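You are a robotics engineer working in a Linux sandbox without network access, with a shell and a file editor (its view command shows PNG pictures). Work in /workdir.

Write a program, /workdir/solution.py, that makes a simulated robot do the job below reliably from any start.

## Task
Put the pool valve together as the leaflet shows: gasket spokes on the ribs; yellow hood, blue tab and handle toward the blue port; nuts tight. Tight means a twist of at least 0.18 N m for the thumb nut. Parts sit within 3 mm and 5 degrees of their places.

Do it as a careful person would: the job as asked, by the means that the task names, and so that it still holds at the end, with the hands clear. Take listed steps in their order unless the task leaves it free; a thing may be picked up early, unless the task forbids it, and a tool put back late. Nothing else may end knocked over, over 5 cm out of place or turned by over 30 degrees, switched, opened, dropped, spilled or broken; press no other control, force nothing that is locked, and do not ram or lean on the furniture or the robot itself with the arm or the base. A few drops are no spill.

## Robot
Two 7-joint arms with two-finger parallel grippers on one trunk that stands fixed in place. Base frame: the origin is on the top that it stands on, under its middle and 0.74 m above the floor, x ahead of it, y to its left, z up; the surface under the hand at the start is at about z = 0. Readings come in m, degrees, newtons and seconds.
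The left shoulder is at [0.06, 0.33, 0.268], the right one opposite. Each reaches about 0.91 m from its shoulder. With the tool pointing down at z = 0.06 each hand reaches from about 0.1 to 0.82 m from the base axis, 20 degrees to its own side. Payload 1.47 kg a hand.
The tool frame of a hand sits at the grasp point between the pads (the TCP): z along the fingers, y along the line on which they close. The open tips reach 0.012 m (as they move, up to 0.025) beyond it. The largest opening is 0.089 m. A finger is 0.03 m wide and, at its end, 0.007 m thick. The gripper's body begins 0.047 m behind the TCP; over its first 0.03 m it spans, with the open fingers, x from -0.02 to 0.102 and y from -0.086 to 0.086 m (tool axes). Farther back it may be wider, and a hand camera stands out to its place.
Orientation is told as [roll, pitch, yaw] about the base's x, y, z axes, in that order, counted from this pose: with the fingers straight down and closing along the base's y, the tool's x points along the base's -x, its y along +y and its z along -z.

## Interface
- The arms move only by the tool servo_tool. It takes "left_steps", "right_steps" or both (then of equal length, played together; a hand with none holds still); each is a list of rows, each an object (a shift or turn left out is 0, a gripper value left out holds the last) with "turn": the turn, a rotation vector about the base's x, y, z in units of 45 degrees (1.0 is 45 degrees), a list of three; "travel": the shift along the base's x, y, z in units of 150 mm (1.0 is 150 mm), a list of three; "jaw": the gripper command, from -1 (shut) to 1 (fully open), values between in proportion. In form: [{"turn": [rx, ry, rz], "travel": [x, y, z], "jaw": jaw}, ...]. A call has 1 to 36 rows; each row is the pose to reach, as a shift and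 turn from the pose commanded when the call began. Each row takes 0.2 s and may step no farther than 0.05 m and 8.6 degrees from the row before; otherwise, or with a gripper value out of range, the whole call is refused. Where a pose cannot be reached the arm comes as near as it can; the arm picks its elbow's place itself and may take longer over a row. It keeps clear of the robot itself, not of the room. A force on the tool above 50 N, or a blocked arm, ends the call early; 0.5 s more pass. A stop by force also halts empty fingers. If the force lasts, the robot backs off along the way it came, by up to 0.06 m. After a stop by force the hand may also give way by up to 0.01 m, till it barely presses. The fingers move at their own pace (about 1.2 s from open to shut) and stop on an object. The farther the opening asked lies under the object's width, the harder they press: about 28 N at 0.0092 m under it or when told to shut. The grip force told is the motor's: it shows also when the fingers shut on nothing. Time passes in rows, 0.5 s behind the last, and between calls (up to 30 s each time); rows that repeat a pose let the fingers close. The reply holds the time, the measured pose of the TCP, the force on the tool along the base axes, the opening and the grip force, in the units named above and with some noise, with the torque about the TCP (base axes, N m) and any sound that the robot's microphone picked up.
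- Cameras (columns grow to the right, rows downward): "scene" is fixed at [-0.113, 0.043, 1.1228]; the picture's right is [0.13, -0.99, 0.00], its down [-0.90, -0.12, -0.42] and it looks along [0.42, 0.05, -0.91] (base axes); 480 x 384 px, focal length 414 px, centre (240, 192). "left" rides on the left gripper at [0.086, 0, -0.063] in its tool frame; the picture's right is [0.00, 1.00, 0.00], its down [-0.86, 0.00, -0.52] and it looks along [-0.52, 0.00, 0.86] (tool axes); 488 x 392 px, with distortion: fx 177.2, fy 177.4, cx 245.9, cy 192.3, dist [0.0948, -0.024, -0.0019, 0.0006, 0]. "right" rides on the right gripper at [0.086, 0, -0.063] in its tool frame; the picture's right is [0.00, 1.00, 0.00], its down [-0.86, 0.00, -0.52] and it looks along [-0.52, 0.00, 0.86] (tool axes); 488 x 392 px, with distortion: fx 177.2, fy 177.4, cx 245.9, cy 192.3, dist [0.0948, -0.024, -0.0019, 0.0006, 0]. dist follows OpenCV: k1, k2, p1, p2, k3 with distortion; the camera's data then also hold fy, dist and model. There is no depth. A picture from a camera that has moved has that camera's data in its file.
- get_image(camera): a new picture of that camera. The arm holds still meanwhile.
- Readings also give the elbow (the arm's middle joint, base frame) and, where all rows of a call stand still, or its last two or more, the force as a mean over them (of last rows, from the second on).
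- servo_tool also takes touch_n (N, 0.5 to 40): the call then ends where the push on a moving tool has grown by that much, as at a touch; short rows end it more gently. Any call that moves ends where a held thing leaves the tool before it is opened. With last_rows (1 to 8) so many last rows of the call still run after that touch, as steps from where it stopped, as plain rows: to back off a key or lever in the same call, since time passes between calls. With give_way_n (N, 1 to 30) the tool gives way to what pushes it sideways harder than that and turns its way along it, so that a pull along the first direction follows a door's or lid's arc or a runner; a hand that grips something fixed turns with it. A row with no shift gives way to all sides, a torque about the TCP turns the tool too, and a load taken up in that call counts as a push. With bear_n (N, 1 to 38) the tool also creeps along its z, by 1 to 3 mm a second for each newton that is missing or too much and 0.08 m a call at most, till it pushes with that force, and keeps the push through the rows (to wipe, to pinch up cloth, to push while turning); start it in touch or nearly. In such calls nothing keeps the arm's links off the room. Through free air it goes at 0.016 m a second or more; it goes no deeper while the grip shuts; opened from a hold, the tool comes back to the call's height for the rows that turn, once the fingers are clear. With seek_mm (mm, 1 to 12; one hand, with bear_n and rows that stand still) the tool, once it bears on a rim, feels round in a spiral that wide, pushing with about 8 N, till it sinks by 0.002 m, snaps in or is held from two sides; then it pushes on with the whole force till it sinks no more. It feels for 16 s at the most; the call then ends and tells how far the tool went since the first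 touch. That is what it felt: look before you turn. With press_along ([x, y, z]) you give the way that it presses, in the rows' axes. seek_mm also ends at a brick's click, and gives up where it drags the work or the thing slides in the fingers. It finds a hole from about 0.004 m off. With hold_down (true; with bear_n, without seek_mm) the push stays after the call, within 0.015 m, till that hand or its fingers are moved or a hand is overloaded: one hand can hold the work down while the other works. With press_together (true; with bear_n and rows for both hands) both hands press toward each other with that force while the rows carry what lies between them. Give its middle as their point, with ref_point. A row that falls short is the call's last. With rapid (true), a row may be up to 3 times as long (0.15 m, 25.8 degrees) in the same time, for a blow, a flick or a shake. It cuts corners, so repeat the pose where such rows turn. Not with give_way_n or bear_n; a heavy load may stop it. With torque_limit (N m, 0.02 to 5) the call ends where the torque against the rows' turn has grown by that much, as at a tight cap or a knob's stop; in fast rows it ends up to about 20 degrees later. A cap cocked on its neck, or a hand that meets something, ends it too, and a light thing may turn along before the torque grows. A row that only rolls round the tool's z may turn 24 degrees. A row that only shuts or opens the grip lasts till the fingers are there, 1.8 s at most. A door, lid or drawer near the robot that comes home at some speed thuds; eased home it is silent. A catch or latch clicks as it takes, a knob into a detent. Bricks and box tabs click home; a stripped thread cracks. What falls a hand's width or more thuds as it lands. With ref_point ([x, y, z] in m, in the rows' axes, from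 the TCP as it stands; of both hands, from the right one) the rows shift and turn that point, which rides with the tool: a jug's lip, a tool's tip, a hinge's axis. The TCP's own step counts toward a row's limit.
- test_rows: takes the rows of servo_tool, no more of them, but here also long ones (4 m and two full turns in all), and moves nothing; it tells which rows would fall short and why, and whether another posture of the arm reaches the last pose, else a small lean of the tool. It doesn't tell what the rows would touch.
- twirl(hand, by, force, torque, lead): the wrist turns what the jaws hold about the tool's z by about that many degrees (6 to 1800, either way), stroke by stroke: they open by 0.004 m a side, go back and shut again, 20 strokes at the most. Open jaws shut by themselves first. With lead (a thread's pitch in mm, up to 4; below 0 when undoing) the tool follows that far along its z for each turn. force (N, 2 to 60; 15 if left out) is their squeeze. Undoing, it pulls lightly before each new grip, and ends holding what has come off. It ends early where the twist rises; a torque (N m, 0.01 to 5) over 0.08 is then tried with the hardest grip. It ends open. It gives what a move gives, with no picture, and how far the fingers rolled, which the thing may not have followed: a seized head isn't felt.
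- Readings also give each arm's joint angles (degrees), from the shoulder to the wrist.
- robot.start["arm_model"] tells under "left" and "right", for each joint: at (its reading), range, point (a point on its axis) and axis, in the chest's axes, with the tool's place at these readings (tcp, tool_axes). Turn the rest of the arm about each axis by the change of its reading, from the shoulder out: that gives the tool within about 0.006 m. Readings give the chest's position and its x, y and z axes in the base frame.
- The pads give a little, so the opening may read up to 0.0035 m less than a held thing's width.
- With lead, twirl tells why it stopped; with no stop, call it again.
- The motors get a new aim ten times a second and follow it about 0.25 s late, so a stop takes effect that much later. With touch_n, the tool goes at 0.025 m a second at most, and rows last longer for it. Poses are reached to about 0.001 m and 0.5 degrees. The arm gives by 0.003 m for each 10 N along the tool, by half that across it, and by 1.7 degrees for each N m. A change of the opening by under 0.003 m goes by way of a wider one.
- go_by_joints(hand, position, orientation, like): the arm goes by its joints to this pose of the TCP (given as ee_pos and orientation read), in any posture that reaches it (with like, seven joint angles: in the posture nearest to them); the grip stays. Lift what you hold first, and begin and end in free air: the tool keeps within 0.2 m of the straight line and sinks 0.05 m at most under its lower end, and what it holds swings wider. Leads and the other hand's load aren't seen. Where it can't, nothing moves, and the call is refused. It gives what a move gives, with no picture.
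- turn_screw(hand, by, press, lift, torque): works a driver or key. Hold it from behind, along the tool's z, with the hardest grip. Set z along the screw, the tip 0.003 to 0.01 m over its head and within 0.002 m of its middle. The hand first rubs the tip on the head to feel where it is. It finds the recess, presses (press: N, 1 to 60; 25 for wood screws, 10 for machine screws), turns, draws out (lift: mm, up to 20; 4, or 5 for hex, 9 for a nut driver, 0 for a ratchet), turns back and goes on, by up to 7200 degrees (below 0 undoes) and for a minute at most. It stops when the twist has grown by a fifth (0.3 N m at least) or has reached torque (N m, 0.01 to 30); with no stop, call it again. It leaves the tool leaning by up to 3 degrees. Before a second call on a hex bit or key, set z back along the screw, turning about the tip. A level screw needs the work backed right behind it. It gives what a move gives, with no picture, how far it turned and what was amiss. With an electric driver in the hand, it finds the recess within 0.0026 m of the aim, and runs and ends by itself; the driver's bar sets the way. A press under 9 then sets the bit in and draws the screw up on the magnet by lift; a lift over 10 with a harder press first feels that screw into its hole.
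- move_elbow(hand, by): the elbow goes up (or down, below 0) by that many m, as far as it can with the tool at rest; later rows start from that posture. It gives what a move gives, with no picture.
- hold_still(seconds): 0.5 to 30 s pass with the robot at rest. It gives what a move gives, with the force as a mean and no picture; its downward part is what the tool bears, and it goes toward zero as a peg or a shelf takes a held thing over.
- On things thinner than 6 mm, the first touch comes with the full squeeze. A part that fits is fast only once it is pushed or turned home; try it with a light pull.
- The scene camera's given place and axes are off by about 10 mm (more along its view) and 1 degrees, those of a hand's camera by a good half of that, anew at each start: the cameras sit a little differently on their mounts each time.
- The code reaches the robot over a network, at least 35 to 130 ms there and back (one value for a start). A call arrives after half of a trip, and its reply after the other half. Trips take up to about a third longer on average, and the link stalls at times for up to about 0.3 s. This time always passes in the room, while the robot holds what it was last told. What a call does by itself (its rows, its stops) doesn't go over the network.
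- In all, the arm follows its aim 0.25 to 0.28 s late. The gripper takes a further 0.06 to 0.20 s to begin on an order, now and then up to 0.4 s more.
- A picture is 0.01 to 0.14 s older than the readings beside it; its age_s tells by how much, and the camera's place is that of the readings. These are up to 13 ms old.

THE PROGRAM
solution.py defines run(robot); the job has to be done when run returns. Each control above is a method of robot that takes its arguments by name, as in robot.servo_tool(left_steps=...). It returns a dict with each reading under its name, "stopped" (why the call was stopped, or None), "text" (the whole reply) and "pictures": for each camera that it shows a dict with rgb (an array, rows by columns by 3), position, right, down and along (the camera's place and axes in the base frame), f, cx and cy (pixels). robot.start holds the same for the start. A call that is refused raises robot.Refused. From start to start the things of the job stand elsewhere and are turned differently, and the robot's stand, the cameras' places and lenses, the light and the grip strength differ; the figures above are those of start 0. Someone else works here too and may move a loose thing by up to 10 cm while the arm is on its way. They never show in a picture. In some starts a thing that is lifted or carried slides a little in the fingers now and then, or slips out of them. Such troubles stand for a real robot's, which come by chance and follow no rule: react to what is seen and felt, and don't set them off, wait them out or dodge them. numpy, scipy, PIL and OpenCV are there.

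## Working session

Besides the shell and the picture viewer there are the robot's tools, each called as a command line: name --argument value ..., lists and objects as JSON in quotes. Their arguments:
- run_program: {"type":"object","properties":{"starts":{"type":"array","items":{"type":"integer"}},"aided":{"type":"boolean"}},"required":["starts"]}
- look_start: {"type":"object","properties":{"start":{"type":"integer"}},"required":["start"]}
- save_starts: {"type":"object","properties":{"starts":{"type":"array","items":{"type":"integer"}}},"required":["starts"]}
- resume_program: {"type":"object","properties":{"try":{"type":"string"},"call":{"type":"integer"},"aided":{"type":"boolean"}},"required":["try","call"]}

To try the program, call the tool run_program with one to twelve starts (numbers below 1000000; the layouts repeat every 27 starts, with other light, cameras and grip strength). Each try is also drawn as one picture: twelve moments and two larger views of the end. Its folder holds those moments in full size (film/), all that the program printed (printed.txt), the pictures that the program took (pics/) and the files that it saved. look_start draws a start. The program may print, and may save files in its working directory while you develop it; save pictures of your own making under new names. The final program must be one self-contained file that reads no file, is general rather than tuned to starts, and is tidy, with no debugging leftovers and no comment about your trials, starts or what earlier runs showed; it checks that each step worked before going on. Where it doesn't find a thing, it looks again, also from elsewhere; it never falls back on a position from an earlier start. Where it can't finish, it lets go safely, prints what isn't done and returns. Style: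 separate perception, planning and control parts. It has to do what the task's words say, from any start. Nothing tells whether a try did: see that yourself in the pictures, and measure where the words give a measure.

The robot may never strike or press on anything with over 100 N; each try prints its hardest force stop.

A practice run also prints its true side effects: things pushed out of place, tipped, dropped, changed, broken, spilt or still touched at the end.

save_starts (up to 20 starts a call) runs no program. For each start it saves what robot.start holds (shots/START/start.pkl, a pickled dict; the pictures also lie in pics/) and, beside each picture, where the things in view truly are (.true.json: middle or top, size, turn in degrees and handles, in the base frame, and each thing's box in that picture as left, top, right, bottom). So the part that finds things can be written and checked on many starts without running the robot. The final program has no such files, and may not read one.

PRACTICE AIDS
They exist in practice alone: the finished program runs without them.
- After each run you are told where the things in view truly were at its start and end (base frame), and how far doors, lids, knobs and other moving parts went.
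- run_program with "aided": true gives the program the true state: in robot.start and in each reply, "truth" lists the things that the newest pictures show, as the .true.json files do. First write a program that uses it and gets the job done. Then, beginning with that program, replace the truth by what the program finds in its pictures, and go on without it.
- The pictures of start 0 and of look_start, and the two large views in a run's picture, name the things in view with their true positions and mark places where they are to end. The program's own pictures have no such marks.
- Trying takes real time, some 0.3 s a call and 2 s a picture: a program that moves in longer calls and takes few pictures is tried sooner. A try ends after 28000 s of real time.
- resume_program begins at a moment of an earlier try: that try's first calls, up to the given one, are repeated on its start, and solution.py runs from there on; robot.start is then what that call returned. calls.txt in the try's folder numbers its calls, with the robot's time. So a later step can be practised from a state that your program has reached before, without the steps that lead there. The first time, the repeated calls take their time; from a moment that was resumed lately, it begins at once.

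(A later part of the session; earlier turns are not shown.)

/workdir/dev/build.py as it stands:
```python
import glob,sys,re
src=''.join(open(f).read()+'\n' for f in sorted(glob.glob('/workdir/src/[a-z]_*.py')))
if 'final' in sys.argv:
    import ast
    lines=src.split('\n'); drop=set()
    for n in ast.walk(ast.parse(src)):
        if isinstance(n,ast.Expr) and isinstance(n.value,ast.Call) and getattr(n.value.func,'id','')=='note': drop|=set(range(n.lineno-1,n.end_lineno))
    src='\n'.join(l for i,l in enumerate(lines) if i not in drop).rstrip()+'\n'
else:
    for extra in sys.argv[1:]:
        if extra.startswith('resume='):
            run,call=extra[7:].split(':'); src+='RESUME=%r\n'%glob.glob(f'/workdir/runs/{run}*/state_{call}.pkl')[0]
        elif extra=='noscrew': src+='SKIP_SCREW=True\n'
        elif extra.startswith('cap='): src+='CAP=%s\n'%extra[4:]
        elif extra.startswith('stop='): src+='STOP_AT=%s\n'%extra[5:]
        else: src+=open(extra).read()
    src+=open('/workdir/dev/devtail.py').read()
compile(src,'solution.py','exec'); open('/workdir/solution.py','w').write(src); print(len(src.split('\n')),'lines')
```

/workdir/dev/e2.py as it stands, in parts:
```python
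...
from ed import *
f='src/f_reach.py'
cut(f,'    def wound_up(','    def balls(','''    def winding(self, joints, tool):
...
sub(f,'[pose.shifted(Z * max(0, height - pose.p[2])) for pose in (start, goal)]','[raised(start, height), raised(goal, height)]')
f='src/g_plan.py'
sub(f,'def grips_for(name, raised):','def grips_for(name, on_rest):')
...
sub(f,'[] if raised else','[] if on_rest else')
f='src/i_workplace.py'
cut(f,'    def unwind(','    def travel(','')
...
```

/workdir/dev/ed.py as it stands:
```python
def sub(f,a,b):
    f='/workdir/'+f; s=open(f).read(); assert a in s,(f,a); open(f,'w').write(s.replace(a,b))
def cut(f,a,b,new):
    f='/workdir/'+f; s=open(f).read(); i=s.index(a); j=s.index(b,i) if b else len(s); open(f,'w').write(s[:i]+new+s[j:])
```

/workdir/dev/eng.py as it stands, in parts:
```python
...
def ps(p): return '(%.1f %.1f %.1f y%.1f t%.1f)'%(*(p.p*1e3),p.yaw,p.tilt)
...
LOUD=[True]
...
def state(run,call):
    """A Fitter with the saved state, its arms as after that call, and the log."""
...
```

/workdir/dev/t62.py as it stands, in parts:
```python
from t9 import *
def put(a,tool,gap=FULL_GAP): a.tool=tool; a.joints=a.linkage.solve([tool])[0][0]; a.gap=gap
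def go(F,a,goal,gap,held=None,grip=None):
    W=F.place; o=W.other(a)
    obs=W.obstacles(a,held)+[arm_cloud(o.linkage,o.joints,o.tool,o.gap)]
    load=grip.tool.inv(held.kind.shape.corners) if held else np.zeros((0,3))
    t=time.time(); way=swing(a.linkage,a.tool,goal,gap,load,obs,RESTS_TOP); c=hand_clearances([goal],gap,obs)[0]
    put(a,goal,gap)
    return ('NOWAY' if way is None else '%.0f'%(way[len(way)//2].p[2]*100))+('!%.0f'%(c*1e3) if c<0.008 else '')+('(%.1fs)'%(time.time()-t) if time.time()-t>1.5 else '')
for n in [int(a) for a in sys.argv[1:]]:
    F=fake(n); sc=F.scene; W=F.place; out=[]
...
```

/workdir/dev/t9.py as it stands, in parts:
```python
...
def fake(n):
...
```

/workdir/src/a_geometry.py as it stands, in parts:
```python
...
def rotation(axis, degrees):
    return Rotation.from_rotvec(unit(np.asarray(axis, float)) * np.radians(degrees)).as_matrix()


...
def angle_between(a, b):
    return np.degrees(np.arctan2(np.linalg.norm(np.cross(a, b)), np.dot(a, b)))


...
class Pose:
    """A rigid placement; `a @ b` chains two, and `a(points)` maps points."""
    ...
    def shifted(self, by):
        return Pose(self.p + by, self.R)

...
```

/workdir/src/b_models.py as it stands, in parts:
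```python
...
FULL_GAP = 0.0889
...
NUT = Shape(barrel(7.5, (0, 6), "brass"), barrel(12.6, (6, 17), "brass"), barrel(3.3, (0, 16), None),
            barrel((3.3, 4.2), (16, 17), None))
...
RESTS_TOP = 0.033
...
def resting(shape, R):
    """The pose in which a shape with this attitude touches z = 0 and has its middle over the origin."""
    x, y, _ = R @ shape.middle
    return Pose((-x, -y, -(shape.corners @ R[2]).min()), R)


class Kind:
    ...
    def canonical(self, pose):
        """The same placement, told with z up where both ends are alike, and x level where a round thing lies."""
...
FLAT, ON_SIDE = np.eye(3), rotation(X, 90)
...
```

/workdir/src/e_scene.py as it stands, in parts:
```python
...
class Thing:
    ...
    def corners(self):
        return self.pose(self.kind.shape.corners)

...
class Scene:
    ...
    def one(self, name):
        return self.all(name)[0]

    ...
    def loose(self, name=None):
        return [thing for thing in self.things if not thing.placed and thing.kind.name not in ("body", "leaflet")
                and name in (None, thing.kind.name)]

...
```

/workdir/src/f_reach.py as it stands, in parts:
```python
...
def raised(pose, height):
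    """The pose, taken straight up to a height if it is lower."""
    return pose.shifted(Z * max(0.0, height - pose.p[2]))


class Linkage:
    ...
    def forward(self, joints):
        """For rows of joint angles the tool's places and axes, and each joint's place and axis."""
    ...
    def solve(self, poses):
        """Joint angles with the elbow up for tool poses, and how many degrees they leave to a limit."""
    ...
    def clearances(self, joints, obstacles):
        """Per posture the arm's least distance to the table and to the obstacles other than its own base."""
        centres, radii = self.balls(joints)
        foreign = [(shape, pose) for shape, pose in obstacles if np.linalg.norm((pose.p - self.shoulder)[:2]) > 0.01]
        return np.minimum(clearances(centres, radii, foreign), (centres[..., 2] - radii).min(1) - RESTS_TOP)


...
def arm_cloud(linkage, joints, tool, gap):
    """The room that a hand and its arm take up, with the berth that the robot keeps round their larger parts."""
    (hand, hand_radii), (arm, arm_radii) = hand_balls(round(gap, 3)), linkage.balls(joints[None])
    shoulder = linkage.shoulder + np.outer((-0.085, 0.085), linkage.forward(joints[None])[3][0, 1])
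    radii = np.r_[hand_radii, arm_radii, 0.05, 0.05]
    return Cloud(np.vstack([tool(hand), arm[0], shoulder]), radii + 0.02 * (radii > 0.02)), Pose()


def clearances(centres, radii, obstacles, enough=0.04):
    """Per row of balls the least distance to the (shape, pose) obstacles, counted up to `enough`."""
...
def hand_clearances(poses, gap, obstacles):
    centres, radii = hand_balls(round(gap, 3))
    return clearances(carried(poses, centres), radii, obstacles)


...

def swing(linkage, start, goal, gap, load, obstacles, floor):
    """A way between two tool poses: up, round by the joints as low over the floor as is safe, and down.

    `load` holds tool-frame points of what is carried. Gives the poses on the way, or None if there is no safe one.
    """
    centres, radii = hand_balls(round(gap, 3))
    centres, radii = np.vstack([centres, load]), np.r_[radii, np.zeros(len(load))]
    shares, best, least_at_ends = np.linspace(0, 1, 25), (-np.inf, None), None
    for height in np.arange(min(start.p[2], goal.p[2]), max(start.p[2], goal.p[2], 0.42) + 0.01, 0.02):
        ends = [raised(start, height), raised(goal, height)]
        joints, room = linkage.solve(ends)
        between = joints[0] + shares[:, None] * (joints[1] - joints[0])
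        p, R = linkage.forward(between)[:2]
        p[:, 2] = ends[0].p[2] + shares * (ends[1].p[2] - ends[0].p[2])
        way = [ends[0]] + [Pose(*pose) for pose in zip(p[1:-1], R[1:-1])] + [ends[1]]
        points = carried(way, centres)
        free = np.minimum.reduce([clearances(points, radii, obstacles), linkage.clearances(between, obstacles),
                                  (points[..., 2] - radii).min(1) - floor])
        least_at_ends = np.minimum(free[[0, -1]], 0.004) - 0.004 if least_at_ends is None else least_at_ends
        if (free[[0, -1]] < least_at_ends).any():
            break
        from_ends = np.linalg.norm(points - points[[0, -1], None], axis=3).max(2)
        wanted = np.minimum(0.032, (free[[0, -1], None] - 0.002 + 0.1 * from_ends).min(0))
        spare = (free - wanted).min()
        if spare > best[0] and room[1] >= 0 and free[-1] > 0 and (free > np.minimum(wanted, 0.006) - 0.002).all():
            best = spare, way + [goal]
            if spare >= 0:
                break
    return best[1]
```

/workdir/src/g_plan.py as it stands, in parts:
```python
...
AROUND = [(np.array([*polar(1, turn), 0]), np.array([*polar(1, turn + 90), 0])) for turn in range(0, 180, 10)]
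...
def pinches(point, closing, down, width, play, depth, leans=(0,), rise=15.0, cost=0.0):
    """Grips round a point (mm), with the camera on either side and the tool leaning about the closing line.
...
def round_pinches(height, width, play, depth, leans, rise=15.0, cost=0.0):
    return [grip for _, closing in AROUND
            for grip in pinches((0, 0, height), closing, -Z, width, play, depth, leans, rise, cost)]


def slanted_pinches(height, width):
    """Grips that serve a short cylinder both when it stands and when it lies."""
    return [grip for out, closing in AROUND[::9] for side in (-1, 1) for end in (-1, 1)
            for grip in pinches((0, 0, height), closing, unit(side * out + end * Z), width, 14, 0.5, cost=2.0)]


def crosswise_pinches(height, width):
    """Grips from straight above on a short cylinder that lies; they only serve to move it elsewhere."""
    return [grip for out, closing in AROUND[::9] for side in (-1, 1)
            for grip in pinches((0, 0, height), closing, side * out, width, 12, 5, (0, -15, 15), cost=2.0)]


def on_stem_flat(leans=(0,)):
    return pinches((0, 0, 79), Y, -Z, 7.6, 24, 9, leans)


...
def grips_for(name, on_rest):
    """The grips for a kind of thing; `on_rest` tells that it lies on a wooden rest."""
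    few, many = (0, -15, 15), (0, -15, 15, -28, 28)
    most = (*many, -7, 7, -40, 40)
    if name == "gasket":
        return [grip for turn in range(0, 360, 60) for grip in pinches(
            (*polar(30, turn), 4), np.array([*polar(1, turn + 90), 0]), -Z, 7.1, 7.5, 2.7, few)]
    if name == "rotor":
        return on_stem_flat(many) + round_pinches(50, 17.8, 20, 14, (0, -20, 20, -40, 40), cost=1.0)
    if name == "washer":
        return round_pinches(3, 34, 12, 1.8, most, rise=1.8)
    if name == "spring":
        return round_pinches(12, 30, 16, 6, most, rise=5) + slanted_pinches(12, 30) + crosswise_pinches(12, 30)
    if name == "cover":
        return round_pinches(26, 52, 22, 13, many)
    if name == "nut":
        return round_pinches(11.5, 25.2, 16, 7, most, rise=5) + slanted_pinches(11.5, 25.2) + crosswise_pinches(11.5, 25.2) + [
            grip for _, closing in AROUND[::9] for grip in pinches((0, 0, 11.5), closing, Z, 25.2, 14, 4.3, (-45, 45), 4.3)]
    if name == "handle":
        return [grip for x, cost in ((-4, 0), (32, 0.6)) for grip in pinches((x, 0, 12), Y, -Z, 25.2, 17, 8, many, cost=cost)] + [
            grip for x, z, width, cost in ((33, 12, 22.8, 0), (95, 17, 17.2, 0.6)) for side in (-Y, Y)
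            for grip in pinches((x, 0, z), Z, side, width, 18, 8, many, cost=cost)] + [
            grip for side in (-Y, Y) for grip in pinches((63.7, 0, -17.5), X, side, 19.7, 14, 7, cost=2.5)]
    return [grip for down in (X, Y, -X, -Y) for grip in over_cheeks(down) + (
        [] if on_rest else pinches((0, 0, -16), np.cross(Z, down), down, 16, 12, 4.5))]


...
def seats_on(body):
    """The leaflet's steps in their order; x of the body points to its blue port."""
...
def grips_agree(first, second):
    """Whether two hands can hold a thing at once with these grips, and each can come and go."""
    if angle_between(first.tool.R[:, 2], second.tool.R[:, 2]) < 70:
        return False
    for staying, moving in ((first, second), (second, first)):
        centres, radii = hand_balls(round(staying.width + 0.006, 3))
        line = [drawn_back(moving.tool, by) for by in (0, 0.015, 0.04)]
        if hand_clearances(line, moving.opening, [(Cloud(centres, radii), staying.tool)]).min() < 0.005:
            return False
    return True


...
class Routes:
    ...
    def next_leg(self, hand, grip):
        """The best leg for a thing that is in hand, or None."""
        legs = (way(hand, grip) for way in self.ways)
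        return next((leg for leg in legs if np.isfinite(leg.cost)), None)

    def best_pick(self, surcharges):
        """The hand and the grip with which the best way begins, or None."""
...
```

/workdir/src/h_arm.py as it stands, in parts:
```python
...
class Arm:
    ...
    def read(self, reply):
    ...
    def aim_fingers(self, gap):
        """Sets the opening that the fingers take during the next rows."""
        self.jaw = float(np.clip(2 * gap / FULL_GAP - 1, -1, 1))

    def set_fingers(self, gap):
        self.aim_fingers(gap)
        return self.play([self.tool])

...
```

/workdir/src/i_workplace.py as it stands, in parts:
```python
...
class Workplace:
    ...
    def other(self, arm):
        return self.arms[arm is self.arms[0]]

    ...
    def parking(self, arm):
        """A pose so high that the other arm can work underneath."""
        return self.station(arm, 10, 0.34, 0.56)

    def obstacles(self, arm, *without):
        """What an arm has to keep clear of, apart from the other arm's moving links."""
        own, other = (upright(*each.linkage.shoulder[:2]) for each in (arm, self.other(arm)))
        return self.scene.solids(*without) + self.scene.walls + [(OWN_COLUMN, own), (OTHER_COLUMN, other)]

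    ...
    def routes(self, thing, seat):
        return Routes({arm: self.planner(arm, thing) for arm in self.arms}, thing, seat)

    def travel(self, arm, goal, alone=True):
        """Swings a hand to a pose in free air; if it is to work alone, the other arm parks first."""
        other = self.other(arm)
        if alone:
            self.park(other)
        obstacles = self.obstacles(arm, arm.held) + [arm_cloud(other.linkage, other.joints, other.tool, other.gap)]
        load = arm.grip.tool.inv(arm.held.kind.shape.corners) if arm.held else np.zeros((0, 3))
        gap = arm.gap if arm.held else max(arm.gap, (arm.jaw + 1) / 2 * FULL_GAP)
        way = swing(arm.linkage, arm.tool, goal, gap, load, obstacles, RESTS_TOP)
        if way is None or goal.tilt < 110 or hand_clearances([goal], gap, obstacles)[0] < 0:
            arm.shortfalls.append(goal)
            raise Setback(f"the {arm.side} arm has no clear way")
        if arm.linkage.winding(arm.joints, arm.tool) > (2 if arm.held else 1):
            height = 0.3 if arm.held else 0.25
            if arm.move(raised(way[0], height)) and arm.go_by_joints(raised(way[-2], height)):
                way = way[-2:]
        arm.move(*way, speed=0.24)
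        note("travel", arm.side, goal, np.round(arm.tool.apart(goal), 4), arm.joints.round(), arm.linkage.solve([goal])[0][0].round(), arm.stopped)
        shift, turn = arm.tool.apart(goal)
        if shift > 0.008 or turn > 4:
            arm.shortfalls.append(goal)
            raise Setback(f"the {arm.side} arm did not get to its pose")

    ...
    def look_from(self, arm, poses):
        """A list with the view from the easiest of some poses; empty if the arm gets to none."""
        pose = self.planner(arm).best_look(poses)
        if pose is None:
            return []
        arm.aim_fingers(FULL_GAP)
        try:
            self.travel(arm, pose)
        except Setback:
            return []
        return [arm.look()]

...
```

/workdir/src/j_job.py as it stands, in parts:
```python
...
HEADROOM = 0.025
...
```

```bash
cd /workdir/dev; cat > t63.py <<'EOF'
from t9 import *
import t9
src=open('t62.py').read().split('for n in [int')[0]; exec(src.replace('from t9 import *',''))
n=5;F=fake(n); sc=F.scene; W=F.place
for a in F.arms: put(a,W.parking(a))
for i,seat in enumerate(seats_on(sc.one('body').pose)):
    L=sc.loose(seat.kind.name); th=min(L,key=lambda t:np.linalg.norm(t.middle-seat.pose.p))
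    if i in (6,10):
        r=W.routes(th,seat); a,g=r.best_pick({a:0 for a in F.arms}); leg=r.next_leg(a,g); o=W.other(a)
        start=(th.pose@g.tool).shifted(Z*(RESTS_TOP+HEADROOM-th.corners[:,2].min())); goal=leg.goal.shifted(seat.back+HEADROOM*Z)@g.tool
        obs=W.obstacles(a,th)+[arm_cloud(o.linkage,o.linkage.solve([W.parking(o)])[0][0],W.parking(o),FULL_GAP)]
        print(seat.kind.name,ps(start),ps(goal))
        for h in np.arange(0.14,0.42,0.02):
            ends=[raised(start,h),raised(goal,h)]; j,room=a.linkage.solve(ends)
            b=j[0]+np.linspace(0,1,13)[:,None]*(j[1]-j[0]); p,R=a.linkage.forward(b)[:2]; p[:,2]=np.linspace(ends[0].p[2],ends[1].p[2],13); way=[Pose(*q) for q in zip(p,R)]
            print('%.2f'%h,room.round(),j[1].round(),(hand_clearances(way,g.width,obs)*1e3).round(),(a.linkage.clearances(b,obs)*1e3).round().min())
    th.pose=seat.pose; th.placed=True
EOF
OPENBLAS_NUM_THREADS=1 python3 t63.py
```

```text
nut (74.0 -220.1 91.6 y90.0 t152.0) (194.6 251.0 171.6 y-15.0 t152.0)
0.14 [13. 88.] [65. 30.  3. 88. 29. 68. 70.] [ 5. 13. 22. 20.  2.  2.  7. 19. 31. 17. 10. 17. 28.] -12.0
0.16 [16. 88.] [65. 30.  3. 88. 29. 68. 70.] [ 5. 27. 24. 19.  5.  9. 13. 19. 30. 15. 10. 17. 28.] -20.0
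0.18 [19. 89.] [65. 29.  3. 88. 28. 69. 71.] [ 5. 28. 24. 19. 21. 21. 21. 27. 27. 11. 11. 17. 28.] -25.0
0.20 [21. 89.] [65. 28.  2. 86. 28. 72. 72.] [ 5. 28. 24. 18. 25. 36. 40. 40. 25.  8. 13. 22. 28.] -29.0
0.22 [24. 87.] [65. 28.  2. 84. 28. 74. 73.] [ 5. 28. 24. 18. 25. 35. 40. 40. 27.  7.  9. 24. 28.] -31.0
0.24 [28. 85.] [65. 27.  2. 82. 28. 77. 74.] [ 5. 28. 24. 18. 25. 36. 40. 40. 29.  6.  6. 15. 28.] -32.0
0.26 [31. 82.] [65. 27.  2. 79. 27. 80. 75.] [ 5. 28. 23. 18. 25. 36. 40. 40. 32. 10.  0.  7. 24.] -31.0
0.28 [34. 80.] [65. 26.  2. 77. 27. 82. 77.] [ 5. 28. 23. 18. 25. 36. 40. 40. 38. 18. -4.  3. 21.] -30.0
0.30 [38. 76.] [65. 26.  2. 73. 27. 85. 78.] [ 5. 28. 23. 18. 25. 36. 40. 40. 40. 20. -2.  5. 23.] -27.0
0.32 [42. 73.] [65. 27.  2. 70. 27. 88. 79.] [ 5. 27. 23. 19. 26. 37. 40. 40. 40. 27.  5. 12. 28.] -24.0
0.34 [45. 68.] [65. 28.  2. 65. 27. 91. 81.] [ 5. 27. 23. 19. 26. 37. 40. 40. 40. 35. 16. 23. 28.] -20.0
0.36 [49. 63.] [64. 29.  2. 60. 27. 95. 83.] [18. 27. 22. 19. 27. 38. 40. 40. 40. 40. 30. 25. 28.] -16.0
0.38 [53. 57.] [64. 30.  2. 54. 27. 99. 84.] [32. 26. 21. 19. 27. 38. 40. 40. 40. 40. 38. 25. 28.] -10.0
0.40 [50. 50.] [ 64.  33.   3.  47.  27. 103.  87.] [40. 26. 20. 19. 27. 39. 40. 40. 40. 40. 36. 25. 28.] -4.0
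pin (482.6 -120.6 88.2 y-14.0 t162.0) (166.0 184.3 180.1 y167.1 t132.3)
0.14 [72. 47.] [  73.    1.    1.  134. -112.    7.   10.] [40. 40. 40. -2. 14. 18. 36. 40. 40. 23. 12. -3. 17.] 40.0
0.16 [74. 47.] [  73.    1.    1.  134. -112.    7.   10.] [40. 40. 40.  2. 17. 19. 37. 40. 40. 27. 15. -1. 17.] 40.0
0.18 [75. 47.] [  73.    1.    1.  134. -112.    7.   10.] [40. 40. 40.  5. 20. 21. 37. 40. 40. 31. 18. -0. 17.] 40.0
0.20 [77. 46.] [  72.   -1.    0.  135. -101.    6.   -1.] [40. 40. 40. 13. 31. 33. 40. 40. 40. 40. 37. -2.  6.] 40.0
0.22 [79. 44.] [ 71.  -4.   1. 137. -89.   5. -13.] [40. 40. 40. 25. 40. 40. 40. 40. 40. 40. 40. -6. -1.] 40.0
0.24 [82. 43.] [ 70.  -7.   3. 138. -76.   5. -26.] [40. 40. 40. 39. 40. 40. 40. 40. 40. 40. 40. -5. -4.] 40.0
0.26 [85. 41.] [ 68. -10.   5. 140. -63.   6. -38.] [40. 40. 38. 40. 40. 40. 40. 40. 40. 40. 40. -1. -2.] 40.0
0.28 [87. 41.] [ 68. -12.   6. 140. -51.   8. -49.] [40. 40. 40. 40. 40. 40. 40. 40. 40. 40. 40.  8.  4.] 40.0
0.30 [84. 41.] [ 70. -14.   7. 140. -42.  10. -57.] [40. 40. 40. 40. 40. 40. 40. 40. 40. 40. 40. 19. 13.] 40.0
0.32 [81. 42.] [ 71. -16.   6. 139. -35.  13. -63.] [40. 40. 40. 40. 40. 40. 40. 40. 40. 40. 40. 33. 25.] 38.0
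0.34 [78. 44.] [ 73. -18.   5. 137. -31.  16. -68.] [40. 40. 40. 40. 40. 40. 40. 40. 40. 40. 40. 40. 38.] 35.0
0.36 [74. 46.] [ 75. -19.   4. 135. -28.  19. -71.] [40. 40. 40. 40. 40. 40. 40. 40. 40. 40. 40. 40. 40.] 37.0
0.38 [71. 48.] [ 76. -20.   3. 133. -26.  22. -73.] [40. 40. 40. 40. 40. 40. 40. 40. 40. 40. 40. 40. 40.] 38.0
0.40 [67. 51.] [ 77. -20.   3. 130. -24.  25. -75.] [40. 40. 40. 40. 40. 40. 40. 40. 40. 40. 40. 40. 40.] 39.0
```

```bash
cd /workdir; cat > dev/e3.py <<'EOF'
import sys; sys.path.append('/workdir/dev')
from ed import *
f='src/f_reach.py'
sub(f,'def swing(linkage, start, goal, gap, load, obstacles, floor):','def swing(linkage, start, goal, gap, load, obstacles):')
sub(f,'as low over the floor as is safe','as low as is safe')
sub(f,'.min(1) - floor])','.min(1) - RESTS_TOP])')
s=open('/workdir/'+f).read()
s+='''

def way_between(linkage, start, goal, *conditions):
    """One swing from pose to pose, else two by way of the open middle, else None."""
    way = swing(linkage, start, goal, *conditions)
    for place in ((0.34, goal.p[1], 0.26), (0.34, 0.0, 0.3), (0.34, start.p[1], 0.3)):
        if way is None:
            first = swing(linkage, start, Pose(place, goal.R), *conditions)
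            second = first and swing(linkage, first[-1], goal, *conditions)
            way = second and first + second
    return way
'''
open('/workdir/'+f,'w').write(s)
f='src/i_workplace.py'
sub(f,'swing(arm.linkage, arm.tool, goal, gap, load, obstacles, RESTS_TOP)','way_between(arm.linkage, arm.tool, goal, gap, load, obstacles)')
sub(f,'''        arm.aim_fingers(FULL_GAP)
        self.travel(arm, over)
''','''        if hand_clearances([over], FULL_GAP, self.obstacles(arm))[0] > 0.004:
            arm.aim_fingers(FULL_GAP)
        else:
            arm.set_fingers(grip.opening)
        self.travel(arm, over)
''')
sub('dev/t62.py','swing(a.linkage,a.tool,goal,gap,load,obs,RESTS_TOP)','way_between(a.linkage,a.tool,goal,gap,load,obs)')
sub('dev/t62.py',"+('!%.0f'","+('R' if way and len(way)>30 else '')+('!%.0f'")
EOF
python3 dev/e3.py; cd dev; OPENBLAS_NUM_THREADS=1 python3 t62.py 5; cat > t64.py <<'EOF'
from t9 import *
LOUD[0]=True
F,L=state('026_start46',int(sys.argv[1])); sc=F.scene; W=F.place
for a in F.arms: a.tool=W.parking(a)
seats=seats_on(sc.one('body').pose); nut=sc.loose('nut')[-1]; print([ps(t.pose) for t in sc.loose('nut')])
for xy in ((0.176,0.077),(0.168,0.074),(0.12,0.0),(0.2,0.24)):
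  for yaw in (106,60,20,160):
    nut.pose=nut.kind.canonical(resting(NUT,rotation(Z,yaw)@ON_SIDE).shifted((*xy,0)))
    t=time.time(); r=W.routes(nut,seats[8]); p=r.best_pick({a:0 for a in F.arms})
    print(xy,yaw,p and (lambda l:(l.cost,ps(l.goal)))(r.next_leg(*p)),'%.1fs'%(time.time()-t))
EOF
ls ../runs/026_start46/*.pkl; OPENBLAS_NUM_THREADS=1 python3 t64.py $(ls ../runs/026_start46/state_* | sed 's/.*state_//; s/.pkl//' | sort -n | tail -1)
```

```text
5 gas:31,16 rot:18,27 was:20,23 spr:20,23 cov:P39,31,23 nut:P39,31,19 nut:P38,31,26R nut:22,14 nut:20,14 han:20,H21,38,P40,23 pin:P39,31,30R
../runs/026_start46/log.pkl
../runs/026_start46/state_122.pkl
../runs/026_start46/state_149.pkl
../runs/026_start46/state_178.pkl
../runs/026_start46/state_253.pkl
../runs/026_start46/state_305.pkl
../runs/026_start46/state_388.pkl
../runs/026_start46/state_43.pkl
../runs/026_start46/state_67.pkl
../runs/026_start46/state_96.pkl
['(167.9 74.4 12.5 y106.1 t91.3)']
choose nut (167.8 74.7 12.6 y106.0 t90.0) table 3.63 right (178.9 77.8 32.6 y-164.0 t180.0)
(0.176, 0.077) 106 (np.float64(0.19878260514046203), '(367.4 -55.7 12.6 y-60.0 t90.0)') 1.9s
choose nut (168.6 81.2 12.6 y60.0 t90.0) table 4.044 right (173.0 78.7 35.6 y150.0 t165.0)
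(0.176, 0.077) 60 (np.float64(0.3836324139027825), '(367.4 -55.7 12.6 y-60.0 t90.0)') 2.7s
choose nut (173.1 85.0 12.6 y20.0 t90.0) to_seat 5.055 right (182.9 57.9 29.9 y110.0 t135.0)
(0.176, 0.077) 20 (np.float64(1.1914227099426007), '(237.0 97.0 99.5 y-120.0 t0.0)') 0.8s
choose nut (173.1 69.0 12.6 y160.0 t90.0) table 3.809 left (174.8 73.7 35.6 y-110.0 t165.0)
(0.176, 0.077) 160 (np.float64(0.38319486105051037), '(427.4 454.3 12.6 y-60.0 t90.0)') 2.9s
choose nut (159.8 71.7 12.6 y106.0 t90.0) table 3.032 right (170.9 74.8 32.6 y-164.0 t180.0)
(0.168, 0.074) 106 (np.float64(0.19878260514046203), '(367.4 -55.7 12.6 y-60.0 t90.0)') 1.8s
choose nut (160.6 78.2 12.6 y60.0 t90.0) table 2.78 right (170.6 72.5 32.6 y150.0 t180.0)
(0.168, 0.074) 60 (np.float64(0.19878260514046203), '(367.4 -55.7 12.6 y-60.0 t90.0)') 4.0s
choose nut (165.1 82.0 12.6 y20.0 t90.0) to_seat 5.077 right (174.9 54.9 29.9 y110.0 t135.0)
(0.168, 0.074) 20 (np.float64(1.1914227099426007), '(237.0 97.0 99.5 y-120.0 t0.0)') 0.8s
choose nut (165.1 66.0 12.6 y160.0 t90.0) table 3.419 left (169.0 76.8 32.6 y-110.0 t180.0)
(0.168, 0.074) 160 (np.float64(0.007623429386605381), '(364.2 -67.4 12.6 y-150.0 t90.0)') 2.8s
choose nut (111.8 -2.3 12.6 y106.0 t90.0) table 3.193 left (122.9 0.8 32.6 y16.0 t180.0)
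(0.12, 0.0) 106 (np.float64(0.007531189278348762), '(355.8 -52.6 12.6 y30.0 t90.0)') 2.2s
choose nut (112.6 4.3 12.6 y60.0 t90.0) to_seat 5.078 right (137.6 -10.2 29.9 y150.0 t135.0)
(0.12, 0.0) 60 (np.float64(1.1914227099426007), '(237.0 97.0 99.5 y-120.0 t0.0)') 0.6s
choose nut (117.1 8.0 12.6 y20.0 t90.0) to_seat 6.303 right (126.9 -19.1 29.9 y110.0 t135.0)
(0.12, 0.0) 20 (np.float64(1.1914227099426007), '(237.0 97.0 99.5 y-120.0 t0.0)') 0.6s
choose nut (117.1 -8.0 12.6 y160.0 t90.0) table 3.198 left (121.0 2.8 32.6 y-110.0 t180.0)
(0.12, 0.0) 160 (np.float64(0.007623429386605381), '(364.2 -67.4 12.6 y-150.0 t90.0)') 3.4s
(0.2, 0.24) 106 None 0.7s
(0.2, 0.24) 60 None 0.6s
(0.2, 0.24) 20 None 0.6s
choose nut (197.1 232.0 12.6 y160.0 t90.0) to_seat 6.105 left (206.9 259.1 29.9 y-110.0 t135.0)
(0.2, 0.24) 160 (np.float64(1.146542140628923), '(237.0 97.0 99.5 y-150.0 t0.0)') 0.7s
```

```bash
cd /workdir; cat > dev/e4.py <<'EOF'
import sys; sys.path.append('/workdir/dev')
from ed import *
f='src/g_plan.py'
cut(f,'def crosswise_pinches(','def on_stem_flat(','''def lying_pinches(height, width, leans, endwise=False):
    """Grips across a short cylinder that lies, or on its two ends; they only serve to move it elsewhere."""
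    return [grip for out, closing in AROUND[::9] for side in (-1, 1)
            for grip in pinches((0, 0, height), Z if endwise else closing, side * out, width, 12, 5, leans, cost=2.0)]


''')
cut(f,'''    if name == "spring":''','''    if name == "cover":''','''    if name == "spring":
        return round_pinches(12, 30, 16, 6, most, rise=5) + slanted_pinches(12, 30) + lying_pinches(12, 30, many)
''')
cut(f,'''    if name == "nut":''','''    if name == "handle":''','''    if name == "nut":
        knob_down = [grip for _, closing in AROUND[::9] for grip in pinches((0, 0, 11.5), closing, Z, 25.2, 14, 4.3, (-45, 45), 4.3)]
        return (round_pinches(11.5, 25.2, 16, 7, most, rise=5) + slanted_pinches(11.5, 25.2) + knob_down
                + lying_pinches(11.5, 25.2, many) + lying_pinches(8.5, 17, many, endwise=True))
''')
EOF
python3 dev/e4.py; cd dev; OPENBLAS_NUM_THREADS=1 python3 t64.py 388 | tail -16; cat t45.py
```

```text
['(167.9 74.4 12.5 y106.1 t91.3)']
from t9 import *
n,name=int(sys.argv[1]),sys.argv[2]
F=fake(n); sc=F.scene; B=sc.one('body').pose; th=sc.one(name)
sc.things=[t for t in sc.things if t.kind.name in('body','leaflet')]+[th]
sc.table.rest_distances=sc.table.rest_distances*0+1
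P={a:F.place.planner(a,th) for a in F.arms}; G=grips_for(name,False)
print('body',B.p)
for y in np.arange(float(sys.argv[3]),float(sys.argv[4]),0.02):
    s='%5.0f '%(y*1e3)
    for x in np.arange(0.05,0.33,0.02):
        th.pose=Pose((x,y,0))
        if clearances(th.middle[None,None]*(1,1,0.3),0.018,sc.solids(th))[0]<0: s+='  ## '; continue
        c={a.side[0]:P[a].pick_costs(th,G).min() for a in F.arms}; k=min(c,key=c.get)
        s+=' %s%.1f'%(k,c[k]) if np.isfinite(c[k]) else '  -- '
    print(s,flush=True)Traceback (most recent call last):
  File "/workdir/dev/t64.py", line 9, in <module>
    t=time.time(); r=W.routes(nut,seats[8]); p=r.best_pick({a:0 for a in F.arms})
                                               ~~~~~~~~~~~^^^^^^^^^^^^^^^^^^^^^^^
  File "/workdir/src/g_plan.py", line 330, in best_pick
    total = cost + way(hand, grip).cost
                   ~~~^^^^^^^^^^^^
  File "/workdir/src/g_plan.py", line 300, in to_other_hand
    cost, meeting = best_meeting(self.planners[hand], self.planners[other], grip.tool, taken.tool, self.thing)
                    ~~~~~~~~~~~~^^^^^^^^^^^^^^^^^^^^^^^^^^^^^^^^^^^^^^^^^^^^^^^^^^^^^^^^^^^^^^^^^^^^^^^^^^^^^^
  File "/workdir/src/g_plan.py", line 253, in best_meeting
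    level = Rotation.align_vectors([-Z], [unit(given.R[:, 2] + taken.R[:, 2])])[0].as_matrix()
            ~~~~~~~~~~~~~~~~~~~~~~^^^^^^^^^^^^^^^^^^^^^^^^^^^^^^^^^^^^^^^^^^^^^
  File "scipy/spatial/transform/_rotation.pyx", line 3560, in scipy.spatial.transform._rotation.Rotation.align_vectors
ValueError: Cannot align zero length primary vectors
```

```bash
cd /workdir; cat > dev/e5.py <<'EOF'
import sys; sys.path.append('/workdir/dev')
from ed import *
sub('src/g_plan.py','if angle_between(first.tool.R[:, 2], second.tool.R[:, 2]) < 70:','if not 70 < angle_between(first.tool.R[:, 2], second.tool.R[:, 2]) < 130:')
EOF
python3 dev/e5.py; cd dev; OPENBLAS_NUM_THREADS=1 python3 t64.py 388 | grep -v choose | tail -16
```

```text
(0.176, 0.077) 106 (np.float64(0.19878260514046203), '(367.4 -55.7 12.6 y-60.0 t90.0)') 4.1s
(0.176, 0.077) 60 (np.float64(0.3810291910752938), '(394.2 472.6 12.6 y-150.0 t90.0)') 6.1s
(0.176, 0.077) 20 (np.float64(1.1914227099426007), '(237.0 97.0 99.5 y-120.0 t0.0)') 1.0s
(0.176, 0.077) 160 (np.float64(0.18348627248755214), '(355.8 -52.6 12.6 y30.0 t90.0)') 7.3s
(0.168, 0.074) 106 (np.float64(0.19878260514046203), '(367.4 -55.7 12.6 y-60.0 t90.0)') 5.7s
(0.168, 0.074) 60 (np.float64(0.19878260514046203), '(367.4 -55.7 12.6 y-60.0 t90.0)') 7.9s
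(0.168, 0.074) 20 (np.float64(1.1914227099426007), '(237.0 97.0 99.5 y-120.0 t0.0)') 1.0s
(0.168, 0.074) 160 (np.float64(0.18348627248755214), '(355.8 -52.6 12.6 y30.0 t90.0)') 7.1s
(0.12, 0.0) 106 (np.float64(1.940320349391656), '(237.0 97.0 99.5 y-150.0 t0.0)') 1.0s
(0.12, 0.0) 60 (np.float64(1.1914227099426007), '(237.0 97.0 99.5 y-120.0 t0.0)') 1.0s
(0.12, 0.0) 20 (np.float64(1.1914227099426007), '(237.0 97.0 99.5 y-120.0 t0.0)') 1.0s
(0.12, 0.0) 160 (np.float64(2.4298866277028686), '(237.0 97.0 99.5 y-135.0 t0.0)') 1.0s
(0.2, 0.24) 106 None 0.8s
(0.2, 0.24) 60 None 0.7s
(0.2, 0.24) 20 None 0.8s
(0.2, 0.24) 160 (np.float64(1.146542140628923), '(237.0 97.0 99.5 y-150.0 t0.0)') 0.7s
```

```bash
cd /workdir; cat > dev/e6.py <<'EOF'
import sys; sys.path.append('/workdir/dev')
from ed import *
sub('src/g_plan.py','"""Grips across a short cylinder that lies, or on its two ends; they only serve to move it elsewhere."""','"""Grips across a short cylinder that lies, or on its two ends, for places too tight for a slanted hand."""')
EOF
python3 dev/e6.py; python3 dev/build.py cap=600
```

```text
2272 lines
```

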